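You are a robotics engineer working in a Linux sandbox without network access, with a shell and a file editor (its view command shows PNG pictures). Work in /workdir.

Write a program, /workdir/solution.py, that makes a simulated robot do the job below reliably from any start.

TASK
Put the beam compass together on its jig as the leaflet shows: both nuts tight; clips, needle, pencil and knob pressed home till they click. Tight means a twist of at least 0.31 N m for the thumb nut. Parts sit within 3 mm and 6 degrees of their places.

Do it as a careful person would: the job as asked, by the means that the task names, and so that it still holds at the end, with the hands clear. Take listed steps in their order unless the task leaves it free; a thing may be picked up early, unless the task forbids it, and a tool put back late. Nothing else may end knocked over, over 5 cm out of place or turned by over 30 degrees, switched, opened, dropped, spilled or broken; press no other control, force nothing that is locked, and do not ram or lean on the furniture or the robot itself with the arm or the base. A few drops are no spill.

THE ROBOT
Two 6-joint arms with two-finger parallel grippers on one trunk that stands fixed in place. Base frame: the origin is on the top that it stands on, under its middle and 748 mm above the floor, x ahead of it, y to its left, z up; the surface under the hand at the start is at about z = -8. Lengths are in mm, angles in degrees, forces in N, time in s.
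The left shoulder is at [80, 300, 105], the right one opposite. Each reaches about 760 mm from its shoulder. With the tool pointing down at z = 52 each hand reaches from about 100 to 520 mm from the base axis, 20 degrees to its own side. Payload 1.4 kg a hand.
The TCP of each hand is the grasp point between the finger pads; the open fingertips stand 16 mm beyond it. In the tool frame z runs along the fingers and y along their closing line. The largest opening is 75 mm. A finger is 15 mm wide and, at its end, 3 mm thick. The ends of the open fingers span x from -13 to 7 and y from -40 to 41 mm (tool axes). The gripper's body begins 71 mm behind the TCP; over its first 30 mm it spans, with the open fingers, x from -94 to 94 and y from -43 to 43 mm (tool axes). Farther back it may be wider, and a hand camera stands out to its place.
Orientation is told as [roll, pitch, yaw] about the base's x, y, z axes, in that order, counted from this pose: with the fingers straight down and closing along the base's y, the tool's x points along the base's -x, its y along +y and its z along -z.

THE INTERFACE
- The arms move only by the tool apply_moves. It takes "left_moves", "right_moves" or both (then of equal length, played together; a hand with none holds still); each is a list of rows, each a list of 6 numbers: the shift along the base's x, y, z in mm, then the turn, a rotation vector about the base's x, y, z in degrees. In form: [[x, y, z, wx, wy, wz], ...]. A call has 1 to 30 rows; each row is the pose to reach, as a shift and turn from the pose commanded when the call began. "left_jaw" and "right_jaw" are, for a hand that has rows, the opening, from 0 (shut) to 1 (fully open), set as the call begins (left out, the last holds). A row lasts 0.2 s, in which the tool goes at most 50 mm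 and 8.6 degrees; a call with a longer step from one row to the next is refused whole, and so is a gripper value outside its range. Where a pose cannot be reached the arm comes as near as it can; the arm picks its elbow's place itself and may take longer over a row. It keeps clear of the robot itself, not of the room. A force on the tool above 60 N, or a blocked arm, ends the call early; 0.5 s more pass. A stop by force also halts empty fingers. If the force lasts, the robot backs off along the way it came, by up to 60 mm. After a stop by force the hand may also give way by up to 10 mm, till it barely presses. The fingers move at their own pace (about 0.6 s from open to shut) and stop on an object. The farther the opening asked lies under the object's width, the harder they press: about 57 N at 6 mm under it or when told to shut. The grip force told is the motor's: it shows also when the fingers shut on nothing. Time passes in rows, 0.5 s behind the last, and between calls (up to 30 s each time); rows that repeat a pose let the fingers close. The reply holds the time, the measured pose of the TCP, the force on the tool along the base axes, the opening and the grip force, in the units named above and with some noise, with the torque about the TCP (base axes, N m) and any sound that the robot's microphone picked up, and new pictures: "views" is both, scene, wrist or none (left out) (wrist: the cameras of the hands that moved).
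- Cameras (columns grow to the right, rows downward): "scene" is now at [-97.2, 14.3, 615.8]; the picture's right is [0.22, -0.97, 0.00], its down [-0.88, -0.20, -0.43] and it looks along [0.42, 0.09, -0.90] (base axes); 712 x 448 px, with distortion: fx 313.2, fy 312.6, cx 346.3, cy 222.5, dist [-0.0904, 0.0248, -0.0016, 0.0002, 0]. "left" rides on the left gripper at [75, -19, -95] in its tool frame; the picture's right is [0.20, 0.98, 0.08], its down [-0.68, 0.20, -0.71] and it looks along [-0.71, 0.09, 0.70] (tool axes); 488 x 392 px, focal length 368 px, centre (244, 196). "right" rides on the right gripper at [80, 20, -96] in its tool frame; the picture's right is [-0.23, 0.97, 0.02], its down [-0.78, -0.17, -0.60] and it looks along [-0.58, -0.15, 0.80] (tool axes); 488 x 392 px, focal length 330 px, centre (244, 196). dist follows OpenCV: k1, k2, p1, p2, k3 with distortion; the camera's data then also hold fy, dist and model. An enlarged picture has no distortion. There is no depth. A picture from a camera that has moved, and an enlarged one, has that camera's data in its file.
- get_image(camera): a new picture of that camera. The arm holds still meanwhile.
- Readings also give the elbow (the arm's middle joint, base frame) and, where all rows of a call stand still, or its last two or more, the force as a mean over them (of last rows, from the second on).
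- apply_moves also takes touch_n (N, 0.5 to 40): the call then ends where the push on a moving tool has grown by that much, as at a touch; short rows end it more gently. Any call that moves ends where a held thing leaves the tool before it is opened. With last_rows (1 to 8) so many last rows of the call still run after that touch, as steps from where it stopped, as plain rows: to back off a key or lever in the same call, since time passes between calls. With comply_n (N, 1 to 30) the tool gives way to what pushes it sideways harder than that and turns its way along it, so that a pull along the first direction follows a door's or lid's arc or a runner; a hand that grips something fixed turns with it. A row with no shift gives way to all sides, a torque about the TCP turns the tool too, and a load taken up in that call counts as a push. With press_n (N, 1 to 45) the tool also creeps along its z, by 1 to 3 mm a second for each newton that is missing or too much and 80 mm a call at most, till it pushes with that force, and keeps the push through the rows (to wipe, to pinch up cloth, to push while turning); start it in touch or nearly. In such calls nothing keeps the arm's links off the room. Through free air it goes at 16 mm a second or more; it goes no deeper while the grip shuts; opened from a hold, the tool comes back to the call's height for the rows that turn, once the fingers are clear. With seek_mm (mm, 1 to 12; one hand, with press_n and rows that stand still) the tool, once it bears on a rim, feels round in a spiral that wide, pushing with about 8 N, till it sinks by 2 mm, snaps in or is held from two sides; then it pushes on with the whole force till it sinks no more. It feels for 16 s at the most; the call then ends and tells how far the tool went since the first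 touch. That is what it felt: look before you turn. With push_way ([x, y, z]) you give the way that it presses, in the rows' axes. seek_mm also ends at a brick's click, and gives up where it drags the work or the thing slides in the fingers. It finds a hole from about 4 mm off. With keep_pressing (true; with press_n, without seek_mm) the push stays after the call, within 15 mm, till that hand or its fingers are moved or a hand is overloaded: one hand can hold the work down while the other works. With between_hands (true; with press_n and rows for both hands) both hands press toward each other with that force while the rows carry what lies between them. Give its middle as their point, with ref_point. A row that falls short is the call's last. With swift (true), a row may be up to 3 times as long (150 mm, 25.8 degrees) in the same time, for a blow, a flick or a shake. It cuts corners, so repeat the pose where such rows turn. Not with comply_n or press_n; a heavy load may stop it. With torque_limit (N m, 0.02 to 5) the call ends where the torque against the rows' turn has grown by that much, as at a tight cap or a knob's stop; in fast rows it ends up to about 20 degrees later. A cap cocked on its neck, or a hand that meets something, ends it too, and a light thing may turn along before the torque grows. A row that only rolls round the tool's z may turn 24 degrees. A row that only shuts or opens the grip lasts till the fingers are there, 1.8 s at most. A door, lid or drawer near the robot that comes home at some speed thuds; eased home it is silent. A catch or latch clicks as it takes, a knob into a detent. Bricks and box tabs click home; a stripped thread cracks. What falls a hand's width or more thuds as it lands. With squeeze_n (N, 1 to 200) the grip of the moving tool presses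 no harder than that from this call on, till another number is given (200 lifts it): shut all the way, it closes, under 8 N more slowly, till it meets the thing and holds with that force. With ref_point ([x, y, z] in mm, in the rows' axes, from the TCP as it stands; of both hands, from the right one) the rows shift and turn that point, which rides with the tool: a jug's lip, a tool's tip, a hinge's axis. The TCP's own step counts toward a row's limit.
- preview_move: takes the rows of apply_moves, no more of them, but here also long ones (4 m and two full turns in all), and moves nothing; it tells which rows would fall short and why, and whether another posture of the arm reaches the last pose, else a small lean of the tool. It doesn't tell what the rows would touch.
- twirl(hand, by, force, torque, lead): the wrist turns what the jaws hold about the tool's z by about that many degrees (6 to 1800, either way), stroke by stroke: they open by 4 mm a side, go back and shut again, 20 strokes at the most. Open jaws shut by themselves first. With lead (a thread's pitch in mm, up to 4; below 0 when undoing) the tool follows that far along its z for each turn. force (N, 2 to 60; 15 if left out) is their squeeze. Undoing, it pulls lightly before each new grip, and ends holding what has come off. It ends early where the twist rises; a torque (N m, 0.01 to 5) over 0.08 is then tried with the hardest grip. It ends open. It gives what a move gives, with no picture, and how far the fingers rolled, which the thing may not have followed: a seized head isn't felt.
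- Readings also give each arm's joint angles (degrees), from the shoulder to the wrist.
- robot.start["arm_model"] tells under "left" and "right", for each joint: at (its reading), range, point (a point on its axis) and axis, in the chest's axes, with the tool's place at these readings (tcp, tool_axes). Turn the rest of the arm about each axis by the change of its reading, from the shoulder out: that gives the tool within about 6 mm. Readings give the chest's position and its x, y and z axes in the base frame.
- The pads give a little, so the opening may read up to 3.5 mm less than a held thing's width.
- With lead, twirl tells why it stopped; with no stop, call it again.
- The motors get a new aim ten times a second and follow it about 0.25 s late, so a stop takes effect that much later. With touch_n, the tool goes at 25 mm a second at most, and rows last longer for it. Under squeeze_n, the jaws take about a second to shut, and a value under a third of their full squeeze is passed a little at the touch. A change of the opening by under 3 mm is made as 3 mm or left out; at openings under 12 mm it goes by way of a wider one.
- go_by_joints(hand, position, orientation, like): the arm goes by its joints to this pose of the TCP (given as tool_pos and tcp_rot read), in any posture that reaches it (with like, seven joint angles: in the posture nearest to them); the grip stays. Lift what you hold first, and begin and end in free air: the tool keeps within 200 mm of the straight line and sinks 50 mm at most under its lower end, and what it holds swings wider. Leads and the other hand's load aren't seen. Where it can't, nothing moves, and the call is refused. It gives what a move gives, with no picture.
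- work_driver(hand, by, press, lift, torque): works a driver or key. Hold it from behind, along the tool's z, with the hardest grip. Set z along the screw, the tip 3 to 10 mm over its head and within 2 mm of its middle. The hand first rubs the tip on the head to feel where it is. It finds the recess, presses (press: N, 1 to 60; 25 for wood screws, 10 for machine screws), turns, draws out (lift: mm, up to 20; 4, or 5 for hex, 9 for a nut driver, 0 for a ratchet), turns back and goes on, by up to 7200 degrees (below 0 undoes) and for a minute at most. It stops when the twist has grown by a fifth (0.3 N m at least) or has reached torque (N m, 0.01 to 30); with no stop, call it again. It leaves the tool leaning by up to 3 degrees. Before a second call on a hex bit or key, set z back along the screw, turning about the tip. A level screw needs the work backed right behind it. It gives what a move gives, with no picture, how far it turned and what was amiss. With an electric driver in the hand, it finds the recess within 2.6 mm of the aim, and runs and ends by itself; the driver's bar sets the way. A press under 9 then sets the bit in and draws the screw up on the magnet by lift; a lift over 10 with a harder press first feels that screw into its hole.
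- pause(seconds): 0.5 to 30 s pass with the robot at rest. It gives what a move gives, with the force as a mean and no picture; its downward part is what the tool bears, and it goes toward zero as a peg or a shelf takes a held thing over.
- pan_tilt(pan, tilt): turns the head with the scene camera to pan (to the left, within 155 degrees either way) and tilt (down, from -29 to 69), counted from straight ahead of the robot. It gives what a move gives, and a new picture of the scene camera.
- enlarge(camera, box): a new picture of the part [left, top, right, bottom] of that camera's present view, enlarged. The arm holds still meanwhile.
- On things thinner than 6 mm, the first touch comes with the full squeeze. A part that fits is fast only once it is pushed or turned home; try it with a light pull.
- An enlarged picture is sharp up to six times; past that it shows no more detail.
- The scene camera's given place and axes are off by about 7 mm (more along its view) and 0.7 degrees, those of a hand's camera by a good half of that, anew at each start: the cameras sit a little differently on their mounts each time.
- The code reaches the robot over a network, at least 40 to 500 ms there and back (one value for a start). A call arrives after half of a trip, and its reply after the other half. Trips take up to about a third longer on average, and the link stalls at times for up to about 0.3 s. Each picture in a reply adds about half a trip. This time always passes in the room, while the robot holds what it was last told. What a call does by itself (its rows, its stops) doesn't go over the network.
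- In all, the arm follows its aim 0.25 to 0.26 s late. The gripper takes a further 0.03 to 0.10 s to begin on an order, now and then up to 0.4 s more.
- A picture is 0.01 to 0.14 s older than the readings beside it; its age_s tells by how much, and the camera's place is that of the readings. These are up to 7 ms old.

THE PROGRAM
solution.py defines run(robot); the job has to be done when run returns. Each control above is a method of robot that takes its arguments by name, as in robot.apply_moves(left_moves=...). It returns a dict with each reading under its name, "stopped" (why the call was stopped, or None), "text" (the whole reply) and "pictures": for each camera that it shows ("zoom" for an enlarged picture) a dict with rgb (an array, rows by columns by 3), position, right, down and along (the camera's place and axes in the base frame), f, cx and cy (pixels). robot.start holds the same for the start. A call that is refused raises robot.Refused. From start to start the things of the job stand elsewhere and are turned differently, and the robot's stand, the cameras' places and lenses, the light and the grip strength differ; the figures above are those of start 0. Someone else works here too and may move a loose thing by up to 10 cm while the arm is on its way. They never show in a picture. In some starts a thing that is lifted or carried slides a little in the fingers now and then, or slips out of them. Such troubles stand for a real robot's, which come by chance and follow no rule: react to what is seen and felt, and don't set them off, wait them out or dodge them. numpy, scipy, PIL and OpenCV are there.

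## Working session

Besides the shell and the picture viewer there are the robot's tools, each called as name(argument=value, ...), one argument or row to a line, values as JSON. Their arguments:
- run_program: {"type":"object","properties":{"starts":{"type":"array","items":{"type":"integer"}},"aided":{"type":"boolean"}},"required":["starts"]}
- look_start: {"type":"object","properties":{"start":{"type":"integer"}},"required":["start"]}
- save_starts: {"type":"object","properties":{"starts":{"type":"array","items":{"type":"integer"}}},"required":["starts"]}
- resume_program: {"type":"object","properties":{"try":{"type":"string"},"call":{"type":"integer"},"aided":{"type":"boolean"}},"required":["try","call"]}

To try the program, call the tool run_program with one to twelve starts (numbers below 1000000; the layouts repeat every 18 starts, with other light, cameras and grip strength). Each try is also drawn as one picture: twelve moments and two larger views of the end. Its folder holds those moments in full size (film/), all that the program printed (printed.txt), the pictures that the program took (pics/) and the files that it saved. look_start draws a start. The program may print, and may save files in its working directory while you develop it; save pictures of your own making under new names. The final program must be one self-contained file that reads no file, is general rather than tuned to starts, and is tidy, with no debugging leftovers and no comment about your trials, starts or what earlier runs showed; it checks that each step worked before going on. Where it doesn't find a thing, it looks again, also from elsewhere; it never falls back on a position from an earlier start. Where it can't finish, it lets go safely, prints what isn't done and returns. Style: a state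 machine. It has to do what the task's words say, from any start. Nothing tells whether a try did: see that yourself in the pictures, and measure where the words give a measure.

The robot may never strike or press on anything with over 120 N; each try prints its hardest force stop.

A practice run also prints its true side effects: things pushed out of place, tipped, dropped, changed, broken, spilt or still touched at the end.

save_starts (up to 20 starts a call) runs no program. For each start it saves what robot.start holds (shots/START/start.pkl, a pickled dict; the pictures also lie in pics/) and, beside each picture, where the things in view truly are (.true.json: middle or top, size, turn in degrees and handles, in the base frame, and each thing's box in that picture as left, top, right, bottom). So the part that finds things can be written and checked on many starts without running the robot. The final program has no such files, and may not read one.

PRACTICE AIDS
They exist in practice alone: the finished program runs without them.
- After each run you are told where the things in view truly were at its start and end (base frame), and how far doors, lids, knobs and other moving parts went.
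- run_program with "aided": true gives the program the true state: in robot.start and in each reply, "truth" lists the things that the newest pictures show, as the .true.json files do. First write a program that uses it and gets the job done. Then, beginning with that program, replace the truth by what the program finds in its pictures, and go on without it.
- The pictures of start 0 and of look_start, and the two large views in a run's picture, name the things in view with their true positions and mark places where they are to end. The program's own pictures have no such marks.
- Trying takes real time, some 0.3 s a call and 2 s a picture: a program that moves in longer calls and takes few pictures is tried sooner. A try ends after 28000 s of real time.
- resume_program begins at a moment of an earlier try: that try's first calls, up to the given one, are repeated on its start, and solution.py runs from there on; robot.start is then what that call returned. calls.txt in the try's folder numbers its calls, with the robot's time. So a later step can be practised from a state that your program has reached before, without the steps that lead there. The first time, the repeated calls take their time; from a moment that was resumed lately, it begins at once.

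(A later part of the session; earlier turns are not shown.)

```bash
cd /workdir && cat src/i_assembly.py src/h_planner.py
```

```text
# --------------------------------------------------------------------------- the assembly

@dataclass
class Step:
    """A part goes down onto its seat on the base.

    depth: how far above the seat it first may touch. entry: how far it then sinks without force.
    play: the misses along x and y, and about x, y and z, that still let it enter.
    taper: the length of its point, which enters easily.
    """
    part: str
    base: str
    seat: tuple
    depth: float
    entry: float
    play: tuple
    fastening: str = "place"
    taper: float = 0

    @property
    def presser(self):
        return HANDS[self.base == "pencil head" or self.seat[0] > 0]

    @property
    def rest(self):
        return self.depth - self.entry

    @property
    def lift(self):
        return max(self.depth + 9, 17)


BOARD_SLIDE = 65
HEADS = ("needle head", "pencil head")
STEPS = [
    Step("needle head", "jig", (-75, 0, 56.2), 7, 7, (0.3, 0.3, 2, 2, 0.8)),
    Step("pencil head", "jig", (75, 0, 56.2), 7, 7, (0.3, 0.3, 2, 2, 0.8)),
    Step("beam", "jig", (0, 0, 77.7), 33.5, 33.5, (1.5, 0.2, 2, 0.8, 0.12)),
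    Step("pad 1", "needle head", (0, 0, 37.5), 17.5, 17.5, (0.5, 0.22, 2, 2, 1)),
    Step("pad 2", "pencil head", (0, 0, 37.5), 17.5, 17.5, (0.5, 0.22, 2, 2, 1)),
    Step("nut 1", "needle head", (0, 0, 45.2), 9.8, 2, (0.5, 0.5, 2, 2, 90), "screw"),
    Step("nut 2", "pencil head", (0, 0, 45.2), 9.8, 2, (0.5, 0.5, 2, 2, 90), "screw"),
    Step("clip 1", "beam", (112, 0, 1.55), 10.2, 8, (0.35, 0.4, 2, 2, 1.2), "press"),
    Step("clip 2", "beam", (-112, 0, 1.55), 10.2, 8, (0.35, 0.4, 2, 2, 1.2), "press"),
    Step("needle", "needle head", (0, -30.1, -31.3), 52.8, 50, (0.8, 0.8, 1.5, 1.5, 90), "press", 18.8),
    Step("pencil", "pencil head", (0, -30.1, -31.3), 52.8, 50, (0.8, 0.8, 1.5, 1.5, 90), "press", 18.8),
    Step("knob", "needle", (0, 0, 96.7), 11.9, 9, (0.5, 0.5, 2, 2, 90), "press"),
]


class Assembly:
    """Knows where each part belongs, and looks how far it is from there."""

    def __init__(self, things, belief, eyes):
        self.things, self.belief, self.eyes = things, belief, eyes
        self.jig, self.board = things["jig"], things["beam board"]

    def spot(self, thing, base):
        """Where on a base a thing's middle is, or a pin's point."""
        belief, point = self.belief, thing.kind.shape.middle * (thing.kind.crown is None)
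        return carry(inverse(belief.pose(base)) @ belief.pose(thing), point * belief.scale) / belief.scale

    def standing_pins(self):
        """Where on the beam board the needle and the pencil stand, as far as they do."""
        pins = [pin for pin in self.belief.located() if pin.kind.crown and pin.carrier is None and self.board.located]
        return {pin.name: self.spot(pin, self.board) for pin in pins if self.belief.pose(pin)[2, 2] > 0.95}

    def precautions(self):
        """Steps that put the needle and the pencil into the board's holders, if they stand free on their points."""
        tips = self.standing_pins()
        pairs = min((sorted((length((tips[name] - seat)[:2]), name, seat) for name, seat in zip(tips, seats))
                     for seats in itertools.permutations(HOLDER_SEATS)))
        return [Step(name, self.board.name, seat, 52, 52, (0.7, 0.7, 1.5, 1.5, 90), "stow", 18.8)
                for apart, name, seat in pairs if apart > HOLDER_RADIUS]

    def riders(self, board):
        """The loose things on a board."""
        return [thing for thing in self.belief.located() if thing.kind.grips and thing.carrier is None
                and np.all(np.abs(self.spot(thing, board)[:2]) < board.kind.shape.solids[0].half[:2])]

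    def slides(self, part):
        """If the board's holders stand close by a part, steps that slide it by a pin up to the leaflet, and back."""
        belief, to_leaflet = self.belief, inverse(self.belief.pose(self.things["leaflet"]))
        for name, tip in sorted(self.standing_pins().items(), key=lambda item: abs(item[1][0])):
            to_part, *to_holders = (length((tip - spot)[:2]) for spot in (self.spot(part, self.board), *HOLDER_SEATS))
            if to_part < 75 and min(to_holders) < HOLDER_RADIUS:
                room = min(carry(to_leaflet, self.eyes.corners(self.board))[:, 2].min() + 12, BOARD_SLIDE)
                home = self.spot(self.things[name], self.jig)
                away = unit((self.spot(self.board, self.jig) - home) * (1, 1, 0)) * room / belief.scale
                return [Step(name, "jig", tuple(seat), 0, 0, (), "slide") for seat in (home + away, home)]
        return []

    def way(self, step):
        """The level shift that takes the step's part over its seat."""
        return (self.seat(step) - self.belief.pose(self.things[step.part]))[:3, 3] * (1, 1, 0)

    def follow_board(self, board, shift=0):
        """Looks for a board, shifted by about so much, and takes its riders along. False if it is lost."""
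        belief, riders = self.belief, self.riders(board)
        for thing in riders:
            belief.put(thing, inverse(belief.pose(board)) @ belief.pose(thing), spread(2, 3), board)
        belief.put(board, moved(belief.pose(board), shift), spread((6, 6, 2), (0.3, 0.3, 3)))
        missing = self.eyes.misses("scene", board)
        for thing in riders:
            belief.hand_over(thing, None)
        for thing in (board, *riders) * missing:
            belief.lose(thing)
        return not missing

    def seat(self, step):
        """Where the step's part belongs, by where its base is now."""
        belief, base, jig = self.belief, self.things[step.base], self.belief.pose(self.jig)
        mouth = nearest_twin(base.kind, belief.pose(base), jig, belief.scale)
        mouth = mouth @ frame((step.seat + Z * step.depth) * belief.scale)
        pose = moved(mouth, turn=turn_onto(mouth[:3, 2], jig[:3, 2])) @ frame(-Z * step.depth * belief.scale)
        if step.part == "beam":
            first, second = (carry(inverse(pose) @ belief.pose(self.things[name]), 50 * Z * belief.scale)
                             for name in HEADS)
            pose = pose @ frame(Y * (first + second) / 2, turn_onto(X, (second - first) * (1, 1, 0)))
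        return pose

    def offset(self, step):
        """Shift and turn of the step's part from its seat, in the seat's axes."""
        part, seat, nose = self.things[step.part], self.seat(step), frame(Z * step.taper)
        pose = nearest_twin(part.kind, self.belief.pose(part), seat, self.belief.scale)
        return step_between(nose, inverse(seat) @ pose @ nose)

    def height(self, step):
        return self.offset(step)[2]

    def entered(self, step):
        offset = self.offset(step)
        return length(offset[:2]) < 3.5 and -5 < offset[2] < step.depth * self.belief.scale and length(offset[3:]) < 12

    def seated(self, step, slack=1):
        offset = self.offset(step) / slack
        return length(offset[:3]) < 2.5 and length(offset[3:]) < 5.5

    def tipped(self):
        """Looks whether the compass has tipped forward onto its points, which takes the nuts along."""
        shifts = []
        for step in (each for each in STEPS if each.fastening == "screw"):
            self.expect(step)
            self.belief.loosen(self.things[step.part], spread((0, 5, 1), (6, 0, 0)))
            self.watch(step, "scene")
            shifts.append(self.offset(step) @ (0, -1, 0, 1, 0, 0))
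            self.expect(step)
        return np.mean(shifts) > 4.5

    def nose(self, step):
        """The middle of the part's underside or, if it has a point, of that point's root."""
        return carry(self.seat(step), self.offset(step)[:3] + Z * step.taper)

    def tool_for(self, step, height):
        """The tool pose that holds the step's part so high above its seat."""
        part, seat = self.things[step.part], self.seat(step) @ frame(Z * height)
        pose = nearest_twin(part.kind, self.belief.pose(part), seat, self.belief.scale)
        return seat @ inverse(pose) @ self.belief.pose(part.carrier)

    def expect(self, step, height=0):
        """Supposes that the part sits so high above its seat."""
        part, pose = self.things[step.part], self.seat(step) @ frame(Z * height)
        doubt = spread((0.5, 0.5, 1), min(2, 60 / part.kind.shape.radius))
        self.belief.put(part, inverse(self.belief.pose(self.jig)) @ pose, doubt, self.jig)

    def unsettle(self):
        """Allows for what a touch does to the jig and the parts that sit loosely on it."""
        self.belief.loosen(self.jig, spread((0.2, 0.2, 0), (0, 0, 0.07)))
        for thing in self.belief.located():
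            if thing.carrier is self.jig:
                self.belief.stir(thing, (0.25, 0.25, 0.05), min(0.7, 25 / thing.kind.shape.radius))

    def watch(self, step, *cameras):
        """Looks at the step's part together with what it goes onto. Tells of the part what Eyes.observe does."""
        part = self.things[step.part]
        points = np.vstack([self.eyes.corners(part), carry(self.seat(step), circle(20, step.depth - 15))])
        names = dict.fromkeys(["jig", *(HEADS if step.part == "beam" else ()), step.base, step.part])
        things = [self.things[name] for name in names]
        verdicts = [self.eyes.look(camera, things, points, 12)[-1] for camera in cameras]
        return max((verdict for verdict in verdicts if verdict is not None), default=None)


# --------------------------------------------------------------------------- choosing a grasp

PITCHES = np.arange(-180, 180, 7.5)
SKEWS = list(itertools.product((0, -18, 18), (0, -15, 15, -30, 30, -42, 42), (0, 3.5)))
RELEASE_TILTS = (0, -8, 8, -15, 15)
STOPOVER_SPOTS = [(x, -44, 21.8) for x in (-120, 0, 120)] + [(x, 100, 0) for x in (-110, 0, 110)] + [(0, -125, 0)]
STOPOVER_COST = 6
KEPT_OFF_THE_FEET = (((-38, 0, -80), 137), ((80, 0, -120), 85))
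PRESSING_SAG = 6
STRETCHED_ELBOW = -35
UNSURVEYED = Shape([box((150, 400), 300, (0, 60), "paper")], spacing=100)


@dataclass
class Move:
    """A hand takes a thing, with its tool at a pose that counts from the thing, and brings it to the target.

    There it does what the ending names, after which the thing has the pose of the place."""
    hand: str
    tool: np.ndarray
    width: float
    opening: float
    standoff: float
    cost: float
    target: np.ndarray = None
    place: np.ndarray = None
    ending: str = "insert"


@dataclass
class Options:
    """Tool poses, by variant and grip, for taking or giving a thing at one place, with the costs for each hand.

    splays: how much wider the thing is in each variant, where the jaws come at it askew."""
    tools: np.ndarray
    costs: np.ndarray
    splays: np.ndarray
    leeway: np.ndarray
    spares: tuple = (20, 13, 8)
    neighbours: list = None
    openings: dict = field(default_factory=dict)

    def __post_init__(self):
        self.least = self.costs.min(axis=1)

    def charge(self, index, costs):
        self.costs[index] = costs
        self.least = self.costs.min(axis=1)


@lru_cache
def grips_of(kind, scale):
    """Tool poses in the thing's frame; of each the jaws' width, the way back that clears the thing, and its flaw."""
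    found = []
    for grip, side, pitch in itertools.product(kind.grips, (-1, 1), PITCHES):
        along = rotation(grip.axis * pitch) @ (-Z if abs(grip.axis[2]) < 0.5 else Y)
        depth = grip.reach * scale - FINGERTIP - 2.5 * abs(math.sin(pitch * math.pi / 90))
        tool = frame(np.array(grip.point) * scale + along * depth,
                     np.c_[np.cross(side * grip.axis, along), side * grip.axis, along])
        inside = carry(inverse(tool), thinned(kind.shape.points, 200) * scale)
        standoff = FINGERTIP - inside[np.abs(inside[:, 0]) < 25, 2].min()
        if standoff < 55:
            found.append((tool, grip.width * scale, standoff + 6, grip.flaw))
    return [np.array(column) for column in zip(*found)]


def cheapest_route(taking, giving, toll):
    """The cost of up to four moves, and (role, hand, place, grip) of both ends of each; role 0 takes, 1 gives.

    Costs go by hand, place and grip. Place 0 is the start for taking and the goal for giving."""
    onward, levels = np.r_[0, np.full(giving.shape[1] - 1, np.inf)], []
    for _ in range(4):
        holding = giving + onward[:, None]
        lying = taking + holding.min(axis=1, keepdims=True)
        onward, levels = np.r_[0, lying.min(axis=(0, 2))[1:] + toll], [(lying, holding), *levels]
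    total, place, route = lying[:, 0].min(), 0, []
    for lying, holding in levels:
        side, grip = np.unravel_index(lying[:, place].argmin(), lying[:, place].shape)
        route.append((0, side, place, grip))
        place = holding[side, :, grip].argmin()
        route.append((1, side, place, grip))
        if place == 0:
            break
    return total, route


class Planner:
    """Finds grasps on one thing that bring it to a goal, if need be by way of stopovers or of the other hand."""

    def __init__(self, room, thing, lift=0, shunned=()):
        self.room, self.belief, self.thing, self.lift, self.shunned = room, room.belief, thing, lift, shunned
        self.pose, self.twins = self.belief.pose(thing), twins_of(thing.kind, self.belief.scale)
        self.grips, self.widths, self.standoffs, self.flaws = grips_of(thing.kind, round(self.belief.scale, 2))
        self.present = np.zeros(len(self.grips), bool)
        self.obstacles = room.obstacles(None, [thing], with_arm=False)
        for board in (each for each in self.belief.located() if each.kind.fittings):
            middle = self.belief.pose(board)[:3, 3]
            beyond = frame(middle, Z * math.copysign(90, middle[1] - room.table()[1, 3]))
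            if UNSURVEYED.clearance(carry(inverse(beyond), room.eyes.corners(thing))).min() > 35:
                self.obstacles.append((UNSURVEYED, beyond, 1))

    def add_present_grip(self):
        grip = inverse(self.thing.pose)
        like = np.abs(self.twins[:, None] @ self.grips - grip)[..., :3].sum(axis=(2, 3)).min(axis=0).argmin()
        self.grips, self.present = np.vstack([self.grips, [grip]]), np.r_[self.present, True]
        self.widths, self.standoffs = (np.r_[each, each[like]] for each in (self.widths, self.standoffs))
        self.flaws = np.r_[self.flaws, 0]

    def strain(self, hand, tools, grips):
        """A cost of each tool pose, endless unless the arm also reaches it lifted and drawn back."""
        poses = np.array([tools] * 3)
        poses[1, :, 2, 3] += self.lift
        poses[2, :, :3, 3] -= tools[:, :3, 2] * self.standoffs[grips, None]
        joints, margins = self.belief.joints_to_reach(hand, poses)
        margin = (margins - np.maximum(STRETCHED_ELBOW - joints[..., 2], 0) / 6).min(axis=0)
        lean = np.degrees(np.arccos(np.clip(-tools[:, 2, 2], -1, 1)))
        cost = np.minimum(lean / 25, 2) * lean / 25 + (np.maximum(14 - margin, 0) / 7) ** 2
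        cost += (joints[0, :, 5] / 100) ** 2 + (joints[0, :, 4] / 45) ** 4
        cost += ((self.grips[grips] @ (0, 0, FINGERTIP, 1))[:, 0] / 25) ** 2 + self.flaws[grips]
        cost += 12 * np.maximum(tools[:, 2] @ self.room.eyes.mount[hand][:, 2] + 0.35, 0)
        for foot, (point, radius) in itertools.product(ARM_FOOT.values(), KEPT_OFF_THE_FEET):
            room = np.linalg.norm((tools[:, :3] @ (*point, 1) - foot)[:, :2], axis=1) - radius
            cost += np.where(room > 0, (np.maximum(24 - room, 0) / 7) ** 2, np.inf)
        for failed_hand, failed in self.shunned:
            cost += (failed_hand == hand) * 8 * np.exp(-np.sum((joints[0] - failed) ** 2, axis=1) / 25 ** 2)
        return np.where(margin > 3 * ~self.present[grips], cost, np.inf)

    def options(self, poses, extras=0, skews=SKEWS[:1], leeway=0.1, **limits):
        """The options where the thing has one of these poses.

        A skewed grip is turned and drawn back at the tips. It serves less well where the jaws have to tip the thing."""
        skewed = np.array([frame(Z * (13 - back), (lean, 0, roll)) @ frame(-Z * 13) for lean, roll, back in skews])
        tools = (poses[:, None] @ self.grips @ skewed[:, None, None]).reshape(-1, len(self.grips), 4, 4)
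        skewing = np.sum(np.abs(np.divide(skews, (14, 16, 3))) ** 3, axis=1, keepdims=True)
        tipping = tools[..., 2, 1] - np.tile((poses[:, None] @ self.grips)[..., 2, 1], (len(skews), 1))
        extras = (skewing + extras + np.zeros(len(poses))).reshape(-1, 1) + (tipping / 0.23) ** 4
        upright = -tools[..., 2, 2] > np.where(tools[..., 2, 3] < 50, 0.55, -0.15)
        costs = np.full((2, *upright.shape), np.inf)
        for cost, hand in zip(costs, HANDS):
            cost[upright] = self.strain(hand, tools[upright], np.nonzero(upright)[1]) + extras[upright]
        splays = np.repeat([min(abs(roll) / 4, 7) for _, roll, _ in skews], len(poses))
        return Options(tools, costs, splays, np.maximum(leeway, 3.5 * self.present), **limits)

    def gaps(self, hand, tools, jaws, hopeful, fingers=True):
        """The narrowest gap, up to 5 mm, at each of the tool poses that are hopeful."""
        gaps, hopeful = np.full(len(tools), -100.0), np.flatnonzero(hopeful)
        for some in (hopeful[k:k + 100] for k in range(0, len(hopeful), 100)):
            probes = self.room.hand_probes(hand, jaws[some])
            probes = probes if fingers else probes[:, probes[0, :, 2] < -12]
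            joints = self.belief.joints_to_reach(hand, tools[some])[0]
            gaps[some] = self.room.gaps(hand, joints, probes, self.obstacles, 5)
        return gaps

    def weigh_crowding(self, options, side):
        """Adds the nearness of other things to one hand's costs, with the best opening for each option.

        The leeway holds only for the fingers' ends, and only at the end of the way in."""
        hand, costs = HANDS[side], options.costs[side]
        index = np.nonzero(costs < max(32, costs.min() + 15))
        tools, widths, leeway = options.tools[index], self.widths[index[1]], options.leeway[index[1]]
        joints = self.belief.joints_to_reach(hand, tools)[0]
        best, openings = np.full(len(tools), np.inf), np.zeros(len(tools))
        gaps = shut = self.gaps(hand, tools, widths, best)
        for spare in options.spares[::-1]:
            jaws = widths + options.splays[index[0]] + spare
            gaps = np.minimum(self.gaps(hand, tools, jaws, 0.5 - gaps < leeway), shut)
            cost = np.minimum((np.maximum(5 - gaps, 0) / 2.5) ** 2, 4) + (options.spares[0] - spare) / 10
            cost += np.where(0.5 - gaps < leeway, 8 * np.maximum(0.5 - gaps, 0) / leeway, np.inf)
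            best, openings = np.minimum(cost, best), np.where(cost < best, jaws, openings)
        for back, height in ((0, 0), (1, 0), (1, 22), (1, 45)):
            poses = tools.copy()
            poses[:, :3, 3] += Z * height - tools[:, :3, 2] * back * self.standoffs[index[1], None]
            best[self.gaps(hand, poses, openings, best < np.inf, back) < 0.4 - 2 * self.present[index[1]]] = np.inf
        if len(joints):
            best += 5 * (self.room.sight(hand, joints, options.tools[index][:, :3] @ (0, 0, 12, 1), self.obstacles) < 0)
        if options.neighbours and len(joints):
            gaps = self.room.gaps(hand, joints, self.room.hand_probes(hand, openings), options.neighbours, 28)
            best += (np.maximum(28 - gaps, 0) / 14) ** 3
        crowding, options.openings[side] = np.full(costs.shape, np.inf), np.zeros(costs.shape)
        crowding[index], options.openings[side][index] = best, openings
        options.charge(side, costs + crowding)

    def move(self, options, side, grip, *rest):
        variant = options.costs[side, :, grip].argmin()
        return Move(HANDS[side], inverse(self.pose) @ options.tools[variant, grip], self.widths[grip],
                    options.openings[side][variant, grip], self.standoffs[grip], *rest)

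    def free_spots(self):
        """Poses in which the thing can stand on the jig's dark base or on the table, and whether it is the base."""
        kind, scale, jig = self.thing.kind, self.belief.scale, self.room.table()
        ups = (self.pose @ self.twins)[:, 2, :3] * kind.stubby
        rests = [(turn, span) for turn, span in kind.rests if turn in kind.stands or max(ups @ rotation(turn)[2]) > 0.9]
        for spot, (turn, span) in itertools.product(np.array(STOPOVER_SPOTS), rests):
            for yaw in range(0, span, 30):
                pose = jig @ kind.resting(turn, yaw, spot * scale, scale)
                points = carry(pose, thinned(kind.shape.points, 100) * scale)
                if self.room.distances(points + 9 * Z, self.obstacles, 9).min() > 8:
                    yield pose, spot[2] > 0

    def stopovers(self):
        """(pose, ending, options to take, options to give). A stubby thing rights itself when let go at a tilt."""
        kind, corners = self.thing.kind, self.thing.kind.shape.corners * self.belief.scale
        for pose, dark in self.free_spots():
            giving = taking = self.options(pose @ self.twins, dark * kind.stubby)
            if kind.stubby and abs(pose[2, 1]) < 0.1:
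                tilts = np.multiply(RELEASE_TILTS, 1 + abs(pose[2, 0]))
                poses = np.vstack([pose @ self.twins @ frame(turn=Y * tilt) for tilt in tilts])
                poses[:, 2, 3] -= (corners @ poses[:, 2, :3].T).min(axis=0)
                giving = self.options(poses, np.repeat(np.abs(RELEASE_TILTS) / 8, len(self.twins)), spares=(11,))
            yield pose, "set_down", taking, giving

    def handovers(self):
        """Stopovers in the air, where the hands lean away from each other. Only the beam has room for both."""
        for ahead, yaw, roll in itertools.product((300, 360) * (self.thing.kind is BEAM), (-20, 0, 20), (-45, 45)):
            pose = frame((ahead, 0, 190), Z * yaw) @ frame(turn=X * roll)
            giving, taking = self.options(pose @ self.twins), self.options(pose @ self.twins)
            for options, side in ((giving, int(roll < 0)), (taking, int(roll > 0))):
                options.charge(1 - side, np.inf)
                options.charge((side, options.tools[..., 1, 2] * (2 * side - 1) < 0.5), np.inf)
            yield pose, "hand_over", taking, giving

    def search(self, places, toll, reachable):
        """The first move of the cheapest route, or None. Crowding is weighed only where a route leads."""
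        poses, endings, *roles = zip(*places)
        while True:
            total, route = cheapest_route(*(np.stack([each.least for each in role], axis=1) for role in roles), toll)
            if total == np.inf:
                return None
            ends = [(roles[role][place], side, grip) for role, side, place, grip in route]
            unweighed = [(options, side) for options, side, _ in ends if side not in options.openings]
            if unweighed:
                self.weigh_crowding(*unweighed[0])
                continue
            for options, side, grip in ends[int(self.present[ends[0][2]]):2]:
                variant = options.costs[side, :, grip].argmin()
                if not reachable(HANDS[side], options.tools[variant, grip]):
                    options.charge((side, variant, grip), np.inf)
                    break
            else:
                move, place = self.move(*ends[0], total), route[1][2]
                move.target = options.tools[variant, grip] @ inverse(move.tool)
                move.place, move.ending = poses[place], endings[place]
                return move

    def first_move(self, goal, screwed, leeway, stops, reachable, giver=None):
        """How to begin bringing the thing to its goal, or None.

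        The leeway allows for doubt about where it lies. A giver holds the thing out for the other hand."""
        holder = self.thing.carrier if self.thing.carrier in HANDS and not giver else None
        if holder:
            self.add_present_grip()

        def start(skews):
            options = self.options(self.pose @ self.twins, 0, skews, leeway=leeway)
            if holder:
                options.charge(..., np.inf)
                options.charge((HANDS.index(holder), 0, -1), 0)
                options.openings = dict.fromkeys((0, 1), np.zeros(options.costs.shape[1:]))
            if giver:
                options.charge(HANDS.index(giver), np.inf)
                options.neighbours = [(shape, pose, 1) for shape, pose in self.room.eyes.body(giver)]
            return options

        end = self.options(goal @ self.twins, spares=(9,))
        if screwed:
            end.charge((..., np.abs(end.tools[..., 2, 0] + 0.19) > np.where(self.present, 0.33, 0.2)), np.inf)
            end.charge(..., end.costs + 10 * np.isinf(end.costs).mean(axis=1, keepdims=True) - 6)
        toll = STOPOVER_COST * (1 + stops)
        move = self.search([(goal, "insert", start(SKEWS[:1]), end)], toll, reachable)
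        if move is None or move.cost > toll + 3:
            first = goal, "insert", start(SKEWS if self.thing.kind.stubby and not holder else SKEWS[:1]), end
            move = self.search([first, *self.stopovers(), *self.handovers()], toll, reachable)
        return move

    def sliding_move(self, goal, reachable):
        """A move that takes the thing to the goal's spot without turning the hand, or None."""
        here, there = (self.options(frame(pose[:3, 3], self.pose[:3, :3]) @ self.twins) for pose in (self.pose, goal))
        here.charge(..., here.costs + there.costs)
        return self.search([(goal, "slide", here, here)], 0, reachable)

    def pushing_grips(self, hand, neighbours=(), spares=(20, 13)):
        """Clearly different grips on the seated thing, the best for pushing down first, well off the neighbours."""
        self.pose = moved(self.belief.pose(self.thing), -Z * PRESSING_SAG)
        options, side = self.options(self.pose @ self.twins, spares=spares, neighbours=neighbours), HANDS.index(hand)
        frames = link_frames(hand, self.belief.joints_to_reach(hand, options.tools)[0])
        levers = np.cross(joint_axes(frames), frames[..., 6:, :3, 3] - frames[..., :6, :3, 3])[..., 3:5, 2]
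        options.charge(side, options.costs[side] + np.sum((levers / 85) ** 4, axis=-1))
        self.weigh_crowding(options, side)
        moves = []
        while len(moves) < 6 and options.least[side].min() < np.inf:
            moves.append(self.move(options, side, options.least[side].argmin(), options.least[side].min()))
            alike = np.sum(options.tools[..., :3, :3] * (self.pose @ moves[-1].tool)[:3, :3], axis=(2, 3)) > 2.88
            options.charge((side, alike), np.inf)
        if not moves:
            raise Trouble(f"the {hand} hand finds no grip on the {self.thing.name}")
        return moves
```

```bash
cd /workdir && cat src/g_arms.py; cat dev/lg.sh dev/rg.sh dev/mk.sh
```

```text
# --------------------------------------------------------------------------- moving

JOINT_SIGNS = {"left": np.array([-1, 1, 1, 1, 1, 1]), "right": np.array([1, 1, 1, 1, -1, -1])}
JOINT_ZEROS = np.array([0, -0.12, 90, 90, 90, 0])
FRICTION_LAG = np.array([0.48, 0.35, 0.35, 0.7, 0.6, 0.65])
LAG_PER_LOAD = np.array([0, 0.122, 0.122, 0.2, 1.05, 0])
SLOWNESS = np.array([0, 0, 0, 0.6, 0.7, 0.7])
SHORT_PULSE_GAIN = np.array([0.3, 0.35, 0.5, 0.3, 0.25, 0.35])
LONG_PULSE_GAIN = np.array([0.8, 1, 1, 0.85, 0.72, 0.8])
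STIFFNESS = np.array([1.35, 1.35, 1.35, 0.15, 0.15, 0.15])
PARKED = {"left": np.array([15.0, -15, -20, -12, 0, 0]), "right": np.array([-15.0, -15, -20, -12, 0, 0])}
MOST_ROWS = 30
MOST_WINDUP, MOST_TURN = 24.5, 37.5  # degrees; a joint or a tool that trails its command by more counts as blocked


class Trouble(Exception):
    """A step cannot go on as planned."""


class Stopped(Trouble):
    """The robot ended a move early."""


class Harmful(Trouble):
    """Another try at the step would do harm."""


class Missing(Trouble):
    """A thing is not where it was believed to be."""

    def __init__(self, thing):
        super().__init__(thing)
        self.thing = thing

    def __str__(self):
        return f"the {self.thing.name} is not where it should be"


class Unreachable(Missing):
    """A thing cannot be moved on from where it is believed to be."""

    def __str__(self):
        return f"no hand can bring the {self.thing.name} to its place"


class Link:
    """The robot's controls and its latest readings."""

    def __init__(self, robot):
        self.robot, self.reading, self.clicked = robot, robot.start, False

    def call(self, name, **arguments):
        try:
            reply = getattr(self.robot, name)(**arguments)
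        except self.robot.Refused as refusal:
            raise Trouble(f"{name} was refused: {refusal}") from refusal
        if "left_tool_pos" in reply:
            self.reading = reply
        self.clicked |= bool(re.search("heard.*(snap|click)", reply["text"]))
        return reply

    def tool(self, hand):
        roll, pitch, yaw = self.reading[f"{hand}_tcp_rot"]
        axes = rotation(Z * yaw) @ rotation(Y * pitch) @ rotation(X * roll) @ FINGERS_DOWN
        return frame(self.reading[f"{hand}_tool_pos"], axes)

    def joints(self, hand):
        """The joint readings, made finer by the reading of the tool's place."""
        joints = (np.delete(self.reading[f"{hand}_joint angles"], 2) - JOINT_ZEROS) * JOINT_SIGNS[hand]
        frames = link_frames(hand, joints)
        slopes, miss = joint_slopes(frames, frames[6, :3, 3])[:3], (self.tool(hand) - frames[6])[:3, 3]
        return joints + slopes.T @ np.linalg.solve(slopes @ slopes.T + 9 * np.eye(3), miss)

    def opening(self, hand):
        return self.reading[f"{hand}_opening"]

    def force(self, hand):
        return np.array(self.reading[f"{hand}_wrist_force"])

    def moment(self, hand):
        return np.array(self.reading[f"{hand}_moment"])


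def finger_probes():
    """Balls (x, y, z, radius) over the finger on the side of +y, with the jaws shut."""
    sections = np.array([(*xs, *ys, z) for xs, ys, z in FINGER_SECTIONS])
    balls = []
    for z in (15.8, 13, 9, 4, -2, -9, -17, -26, -36, -47, -59, -70):
        x0, x1, y0, y1 = (np.interp(z, sections[:, 4], column) for column in sections.T[:4])
        xs = np.linspace(x0, x1, 2 + int((x1 - x0) / (6 - z / 10)))
        balls += [(x, y, z, (16 - z) / 20) for x in xs for y in (y0, y1)]
    return np.array(balls)


class Room:
    """Tells how far an arm and its load keep from everything else."""

    FINGER = finger_probes()
    GRIPPER = [(x, y, -88, 22) for x in (-79, -53, -27, -1) for y in (-28, 0, 28)] + [(-44, 0, -130, 42)]
    GRIPPER += [(-89, y, z, 10) for y in (-39, 0, 39) for z in (-75, -95, -115)]

    def __init__(self, belief, eyes, jig):
        self.belief, self.eyes, self.jig = belief, eyes, jig
        self.fixtures = [(MAST, frame(), 1)] + [(PEDESTAL, frame(foot), 1) for foot in ARM_FOOT.values()]

    def table(self):
        return self.belief.pose(self.jig) if self.jig.located else frame()

    def obstacles(self, hand, ignored=(), with_arm=True):
        things = [(shape, self.belief.pose(thing), self.belief.size(thing))
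                  for thing in self.belief.located() if (hand is None or thing.carrier != hand) and thing not in ignored
                  for shape in (thing.kind.shape, thing.kind.fittings) if shape]
        other_arm = [(shape, pose, 1) for other in HANDS if other != hand for shape, pose in self.eyes.body(other)]
        return things + self.fixtures + (other_arm if with_arm else [])

    def hand_probes(self, hand, opening):
        camera = carry(self.eyes.mount[hand], -14 * Z)
        bracket = [(*(camera * (share, share, 1)), radius) for share, radius in ((0.3, 20), (0.6, 22), (1, 30))]
        finger = self.FINGER + np.multiply.outer(opening, [(0, 0.5, 0, 0)])
        body = np.zeros(finger.shape[:-2] + (1, 1)) + (self.GRIPPER + bracket)
        return np.concatenate([finger, finger * (1, -1, 1, 1), body], axis=-2)

    def load_probes(self, thing, pose):
        points = carry(pose, thinned(thing.kind.shape.points, 120) * self.belief.scale)
        return np.c_[points, np.zeros(len(points))]

    def distances(self, points, obstacles, reach):
        """Distance of each point from the table and the obstacles; exact up to its reach."""
        nearest, reach = carry(inverse(self.table()), points)[:, 2], np.float32(reach)
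        low, high = points.min(axis=0), points.max(axis=0)
        for shape, pose, size in obstacles:
            middle = carry(pose, shape.middle * size)
            if length(middle - np.clip(middle, low, high)) < shape.radius * size + reach.max():
                local = np.float32(carry(inverse(pose), points) / size)
                outside = np.maximum.reduce([*(np.abs(local - shape.middle) - (shape.high - shape.low) / 2).T])
                near = np.flatnonzero(outside * size < reach)
                for solid in shape.solids if len(near) else ():
                    nearest[near] = np.minimum(nearest[near], solid.distance(local[near]) * size)
        return nearest

    def gaps(self, hand, joints, probes, obstacles, widest):
        """The narrowest gap at each row of joint angles; exact up to the widest that matters."""
        frames, points, radii = self.belief.frames(hand, np.atleast_2d(joints)), [], []
        for link, balls in {6: probes, **ARM_PROBES}.items():
            points.append(balls[..., :3] @ frames[:, link, :3, :3].transpose(0, 2, 1) + frames[:, link, None, :3, 3])
            radii.append(np.broadcast_to(balls[..., 3], points[-1].shape[:2]))
        points, radii = np.hstack(points).reshape(-1, 3), np.hstack(radii).ravel()
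        return (self.distances(points, obstacles, radii + widest) - radii).reshape(len(frames), -1).min(axis=1)

    def sight(self, hand, joints, points, obstacles):
        """How far, up to 15 mm, the camera's line of sight to a point keeps clear at each row of joint angles."""
        cameras = (self.belief.frames(hand, np.atleast_2d(joints))[:, 6] @ self.eyes.mount[hand])[:, :3, 3]
        lines = np.linspace(points, cameras, 24)[5:]
        return np.minimum(self.distances(lines.reshape(-1, 3), obstacles, 15).reshape(len(lines), -1).min(axis=0), 15)


class Arm:
    """Moves one arm to true poses, leading each joint by the lag that its friction causes."""

    def __init__(self, hand, link, belief, room):
        self.hand, self.link, self.belief, self.room = hand, link, belief, room
        self.told, self.ways = link.tool(hand), np.zeros(6)
        self.lags = {way: FRICTION_LAG.copy() for way in (-1, 1)}
        belief.read_joints(hand, link.joints(hand))

    @property
    def joints(self):
        return self.belief.links[self.hand]

    @property
    def motors(self):
        return self.belief.joints[self.hand]

    @property
    def pose(self):
        return self.belief.pose(self.hand)

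    @property
    def opening(self):
        return self.link.opening(self.hand)

    def held(self):
        return [thing for thing in self.belief.located() if thing.carrier == self.hand]

    def joints_at(self, tools, margin=-np.inf):
        """The joint angles for true tool poses, kept by a margin within their range."""
        return np.clip(self.belief.joints_to_reach(self.hand, tools)[0], *(JOINT_RANGE + (margin, -margin)).T)

    def call(self, name, **arguments):
        reply = self.link.call(name, **arguments)
        self.belief.read_joints(self.hand, self.link.joints(self.hand))
        return reply

    def relax(self):
        """Tells the arm to stay where it is, which ends every push and makes its commanded pose known."""
        reading, told = self.link.reading, self.link.tool(self.hand)
        try:
            self.call("go_by_joints", hand=self.hand, position=reading[f"{self.hand}_tool_pos"],
                      orientation=reading[f"{self.hand}_tcp_rot"], like=reading[f"{self.hand}_joint angles"])
        except Trouble:
            if length(self.link.force(self.hand)) > 12:
                return
        self.told = told

    def rows(self, poses):
        """Poses as rows that count from the commanded pose, their turns running on beyond half a circle."""
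        rows = [np.zeros(6)]
        for pose in poses:
            row = step_between(self.told, pose)
            beyond = row - np.r_[0, 0, 0, 360 * unit(row[3:])]
            rows.append(min(row, beyond, key=lambda each: length(each - rows[-1])))
        return {f"{self.hand}_moves": np.array(rows[1:]).tolist()}

    def play(self, commands, opening=None, **options):
        """Commands these joint angles, one row each."""
        if opening is not None:
            options[f"{self.hand}_jaw"] = float(np.clip(opening / WIDEST_OPENING, 0, 1))
        poses = tool_pose(self.hand, np.clip(commands, *JOINT_RANGE.T))
        for part in np.array_split(poses, math.ceil(len(poses) / MOST_ROWS)):
            steps = [step_between(*pair) for pair in zip([self.told, *part], part)]
            swift = any(length(step[:3]) > 48 or length(step[3:]) > 8.2 for step in steps)
            reply = self.call("apply_moves", **self.rows(part), swift=swift, **options)
            self.told = part[-1]
            if reply["stopped"] or "short" in reply["text"]:
                self.relax()
                raise Stopped(f"the {self.hand} arm did not get there: {reply['stopped'] or 'out of reach'}")
        return reply

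    def reaches(self, *tools):
        """Whether the robot itself finds up to three tool poses clear of its body and its other arm."""
        goals = self.joints_at(np.array(tools), 0)
        poses = tool_pose(self.hand, np.vstack([np.linspace(self.motors, self.raised(goals[0], 80), 7), goals]))
        return not re.search(r"short: row [\d, ]*(8|9|10)", self.link.call("preview_move", **self.rows(poses))["text"])

    def lead(self, motors, share=1):
        """How far a command leads the motors to make up for this share of their friction, which grows with load."""
        lags = np.where(self.ways > 0, self.lags[1], self.lags[-1])
        loaded = LAG_PER_LOAD * joint_loads(self.hand, motors)
        return share * self.ways * (lags + np.abs(loaded)) - 0.28 * loaded

    def resting(self, steps=0):
        """A command that leaves the motors at rest so far from where they are, at the end of their slack."""
        return self.motors + steps + self.lead(self.motors, 0.3)

    def set_jaw(self, opening, **options):
        self.play([self.resting()] * 3, opening, **options)

    def follow(self, waypoints, pace, opening=None, free=True, **options):
        """Goes through these joint angles at a pace in mm per row."""
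        corners = np.vstack([self.joints, waypoints])
        fine = np.vstack([np.linspace(a, b, 9)[1:] for a, b in zip(corners, corners[1:])])
        fine = np.vstack([corners[:1], fine])
        poses = tool_pose(self.hand, fine)
        shifts, turns = np.linalg.norm([step_between(*pair).reshape(2, 3) for pair in zip(poses, poses[1:])], axis=2).T
        spans = np.maximum(shifts, 4.8 * np.maximum(turns, np.abs(np.diff(fine, axis=0)).max(axis=1)))
        way = np.r_[0, np.cumsum(spans + 1e-6)]
        shares = np.linspace(0, 1, math.ceil(1.2 * way[-1] / pace) + 1)[1:]
        shares -= 0.2 * np.sin(2 * np.pi * shares) / (2 * np.pi)
        path = np.array([np.interp(shares * way[-1], way, column) for column in fine.T]).T
        commands, reached, idle, dwell = [], self.joints, np.full(6, np.inf), 4 if pace > 12 else 2
        for joints in [*path, *[path[-1]] * (dwell + 1)]:
            step = np.where(np.abs(joints - reached) > np.where(idle, 0.15, 0.03), joints - reached, 0)
            self.ways = np.where(step, np.sign(step), self.ways)
            reached, idle = reached + step, np.where(step, 0, idle + 1)
            motors = np.where(idle < np.inf, reached + self.ways * BACKLASH, self.motors)
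            lead = self.lead(motors, np.where(idle > dwell, 0.3, 1)) + np.clip(SLOWNESS * step, -1, 1)
            commands.append(motors + lead)
        self.play(commands, opening, **options)
        if free:
            self.learn(0.6 * (idle <= dwell + 2) * (reached - self.joints) * self.ways)

    def slide(self, goal, pace=5, **options):
        """Moves the tool along a straight line."""
        count = 1 + int(length(step_between(self.pose, goal)) / 12)
        poses = np.array([blend(self.pose, goal, k / count) for k in range(1, count + 1)])
        self.follow(self.joints_at(poses, 1), pace, **options)

    def circle(self, goal, radius):
        """Leads the command once round a pose, which pulls a caught tool gently to all sides."""
        poses = np.array([*(moved(goal, shift) for shift in circle(radius, 0, sides=10)), goal])
        self.play(self.joints_at(poses))

    def raised(self, joints, height):
        """Joint angles with the wrist higher and nearer to the shoulder, the tool turned as little as may be."""
        pose = tool_pose(self.hand, joints)
        outward = (link_frames(self.hand, joints)[3, :3, 3] - ARM_FOOT[self.hand]) * (1, 1, 0)
        inward = np.clip((length(outward) - 280) / 200, 0, 1) * max(height - 50, 0)
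        return np.clip(joints_for(self.hand, moved(pose, Z * height - unit(outward) * inward))[0],
                       *(JOINT_RANGE + (3, -3)).T)

    def gaps(self, joints, opening):
        """The narrowest gap, up to 30 mm, that the arm and its load have at each row of joint angles."""
        probes = [self.room.hand_probes(self.hand, max(self.opening, opening or 0))]
        probes = np.vstack(probes + [self.room.load_probes(thing, thing.pose) for thing in self.held()])
        return self.room.gaps(self.hand, joints, probes, self.room.obstacles(self.hand), 30)

    def travel(self, goal, opening=None):
        """Goes to joint angles through free air, drawing back and rising as far as is needed."""
        ends, routes = self.gaps([self.joints, goal], opening), []
        back = self.joints_at(self.pose @ frame(-45 * Z), 1)
        for first, height in itertools.product((self.joints, back), (0, 40, 80, 130, 190, 260)):
            corners = [self.joints, first, *(self.raised(end, height) for end in (first, goal) if height), goal]
            path = np.vstack([np.linspace(a, b, 3 + int(np.abs(b - a).max() / 3))
                              for a, b in zip(corners, corners[1:])])
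            places = tool_pose(self.hand, path)[:, :3, 3]
            wanted = [gap - 1 + 0.3 * np.linalg.norm((places - end) * (1, 1, 0.1), axis=1)
                      for gap, end in zip(ends, places[[0, -1]])]
            gaps = self.gaps(path, opening)
            routes.append((max((np.minimum(np.minimum(*wanted), 25) - gaps).max(), 0), gaps.min(), corners[1:]))
            if routes[-1][0] == 0:
                break
        _, narrowest, corners = min(routes, key=lambda route: route[0])
        if narrowest < min(ends[0] - 2, max(ends[1] - 2, -2), 4):
            raise Trouble(f"the {self.hand} arm has no free way")
        self.follow(corners, 33, opening)

    def nudge(self, steps):
        """Turns the joints by small steps, with pulses just beyond their friction."""
        before, moving, short = self.motors, steps != 0, np.abs(steps) < 0.3
        self.ways = np.where(moving, np.sign(steps), self.ways)
        gain, rest = np.where(short, SHORT_PULSE_GAIN, LONG_PULSE_GAIN), self.resting(steps)
        extra = np.minimum(np.abs(steps) * (1 / gain - 1), np.where(short, 1.2, 0.2))
        pulse = np.where(moving, before + steps + self.lead(before) + self.ways * extra, rest)
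        self.play([pulse] + [np.where(short, rest, pulse)] * (0 if short.all() else 3) + [rest])
        self.learn(moving * (before + steps - self.motors) * self.ways * np.where(short, 1.2, 0.7))

    def learn(self, shortfall):
        for way, lags in self.lags.items():
            lags += (self.ways == way) * np.clip(shortfall, -0.5, 0.5)
            np.clip(lags, FRICTION_LAG - 0.4, FRICTION_LAG + 0.9, out=lags)

    def correct(self, miss, point, tolerance):
        """Takes away a small shift and turn of a point on the tool, sparing the joints that cannot step so finely."""
        slopes = joint_slopes(self.belief.frames(self.hand, self.joints), point)
        slopes, miss, choices = np.linalg.solve(tolerance, slopes), np.linalg.solve(tolerance, miss), []
        scatter = np.sum(slopes ** 2, axis=0) * np.array([0.12, 0.12, 0.14, 0.05, 0.05, 0.08]) ** 2
        for used in list(itertools.product((0, 1), repeat=6))[1:]:
            steps = np.linalg.solve((slopes * used).T @ (slopes * used) + 0.02 * np.eye(6), (slopes * used).T @ miss)
            choices.append((np.sum((slopes @ steps - miss) ** 2) + scatter @ used, steps))
        steps = min(choices, key=lambda each: each[0])[1]
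        if np.abs(steps).max() > 2.5:
            self.follow([self.joints + steps], 4)
        else:
            self.nudge(0.85 * steps)

    def lowering(self, point):
        """How a point on the tool moves, for each mm that it sinks, when the shoulder alone lowers it."""
        slopes = joint_slopes(self.belief.frames(self.hand, self.joints), point)[:, 1]
        return slopes / -slopes[2]

    def dip(self, point, depth, pace=2):
        """Lowers or lifts a point with the shoulder alone, so that the other joints keep their aim."""
        self.follow([self.joints + np.eye(6)[1] * length(self.lowering(point)[3:]) * depth], pace, free=depth < 0)

    def windup(self, joints):
        """How far beyond its place each joint is told to go, per newton with which the fingertips push each way."""
        frames = self.belief.frames(self.hand, joints)
        return np.degrees(joint_slopes(frames, carry(frames[6], 10 * Z))[:3]) / 1000 / STIFFNESS

    def wound(self, joints, force):
        """The command that pushes with a force, which is slanted where the arm cannot be wound up so far."""
        slants = np.vstack([circle(radius, 0, sides=36) for radius in range(21)])
        windups = (force + slants) @ self.windup(joints)
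        turns = np.linalg.norm(windups @ joint_axes(link_frames(self.hand, joints)), axis=1)
        excess = np.maximum(np.maximum(turns / MOST_TURN, np.abs(windups).max(axis=1) / MOST_WINDUP), 1)
        return joints + (windups / excess[:, None])[excess.argmin()]

    def can_push(self, tool, standoff, force):
        """Whether the robot lets the tool come to a pose and push down there with this force."""
        wound, back = self.wound(self.joints_at(tool), -force * Z), tool @ frame(-Z * standoff)
        return self.reaches(moved(back, 45 * Z), back, self.belief.frames(self.hand, wound)[6])

    def push(self, joints, force):
        """Winds the joints up, or back, until the tool pushes with this force."""
        start, goal = joints_for(self.hand, self.told)[0], self.wound(joints, force)
        ramp = np.linspace(start, goal, 2 + int(np.abs(goal - start).max() / 2.5))
        self.play([*ramp[1:], goal, goal])
#!/bin/bash
# lg.sh run pattern-to-drop
d=$(python3 -c "import sys;sys.path.insert(0,'/workdir/dev');from ov import rundir;print(rundir('$1'))"); grep -Ev "${2:-xxxx}" $d/log.txt | sed 's/\. / /g; s/\.\]/]/g; s/  */ /g; s/\[ /[/g; s/ \]/]/g; s/-0\([] ]\)/0\1/g' | cut -c1-${3:-170}
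#!/bin/bash
# rg.sh run from to [drop] [width]
/workdir/dev/lg.sh $1 "${4:-nudge|CHECKP}" ${5:-120} | awk -v a=$2 -v b=$3 '$1>=a && $1<=b' | cut -d' ' -f1,3-
#!/bin/bash
# usage: dev/mk.sh script.py [RESUME path]
cd /workdir; (cat src/*.py dev/harness.py; echo "RESUME='$2'"; cat $1) > solution.py; python3 -m py_compile solution.py
for d in runs/*; do n=${d#runs/}; [[ ${n:0:3} > 011 ]] && [ -n "$(find $d -maxdepth 0 -mmin +400)" ] && rm -rf $d/pics; done; true
```

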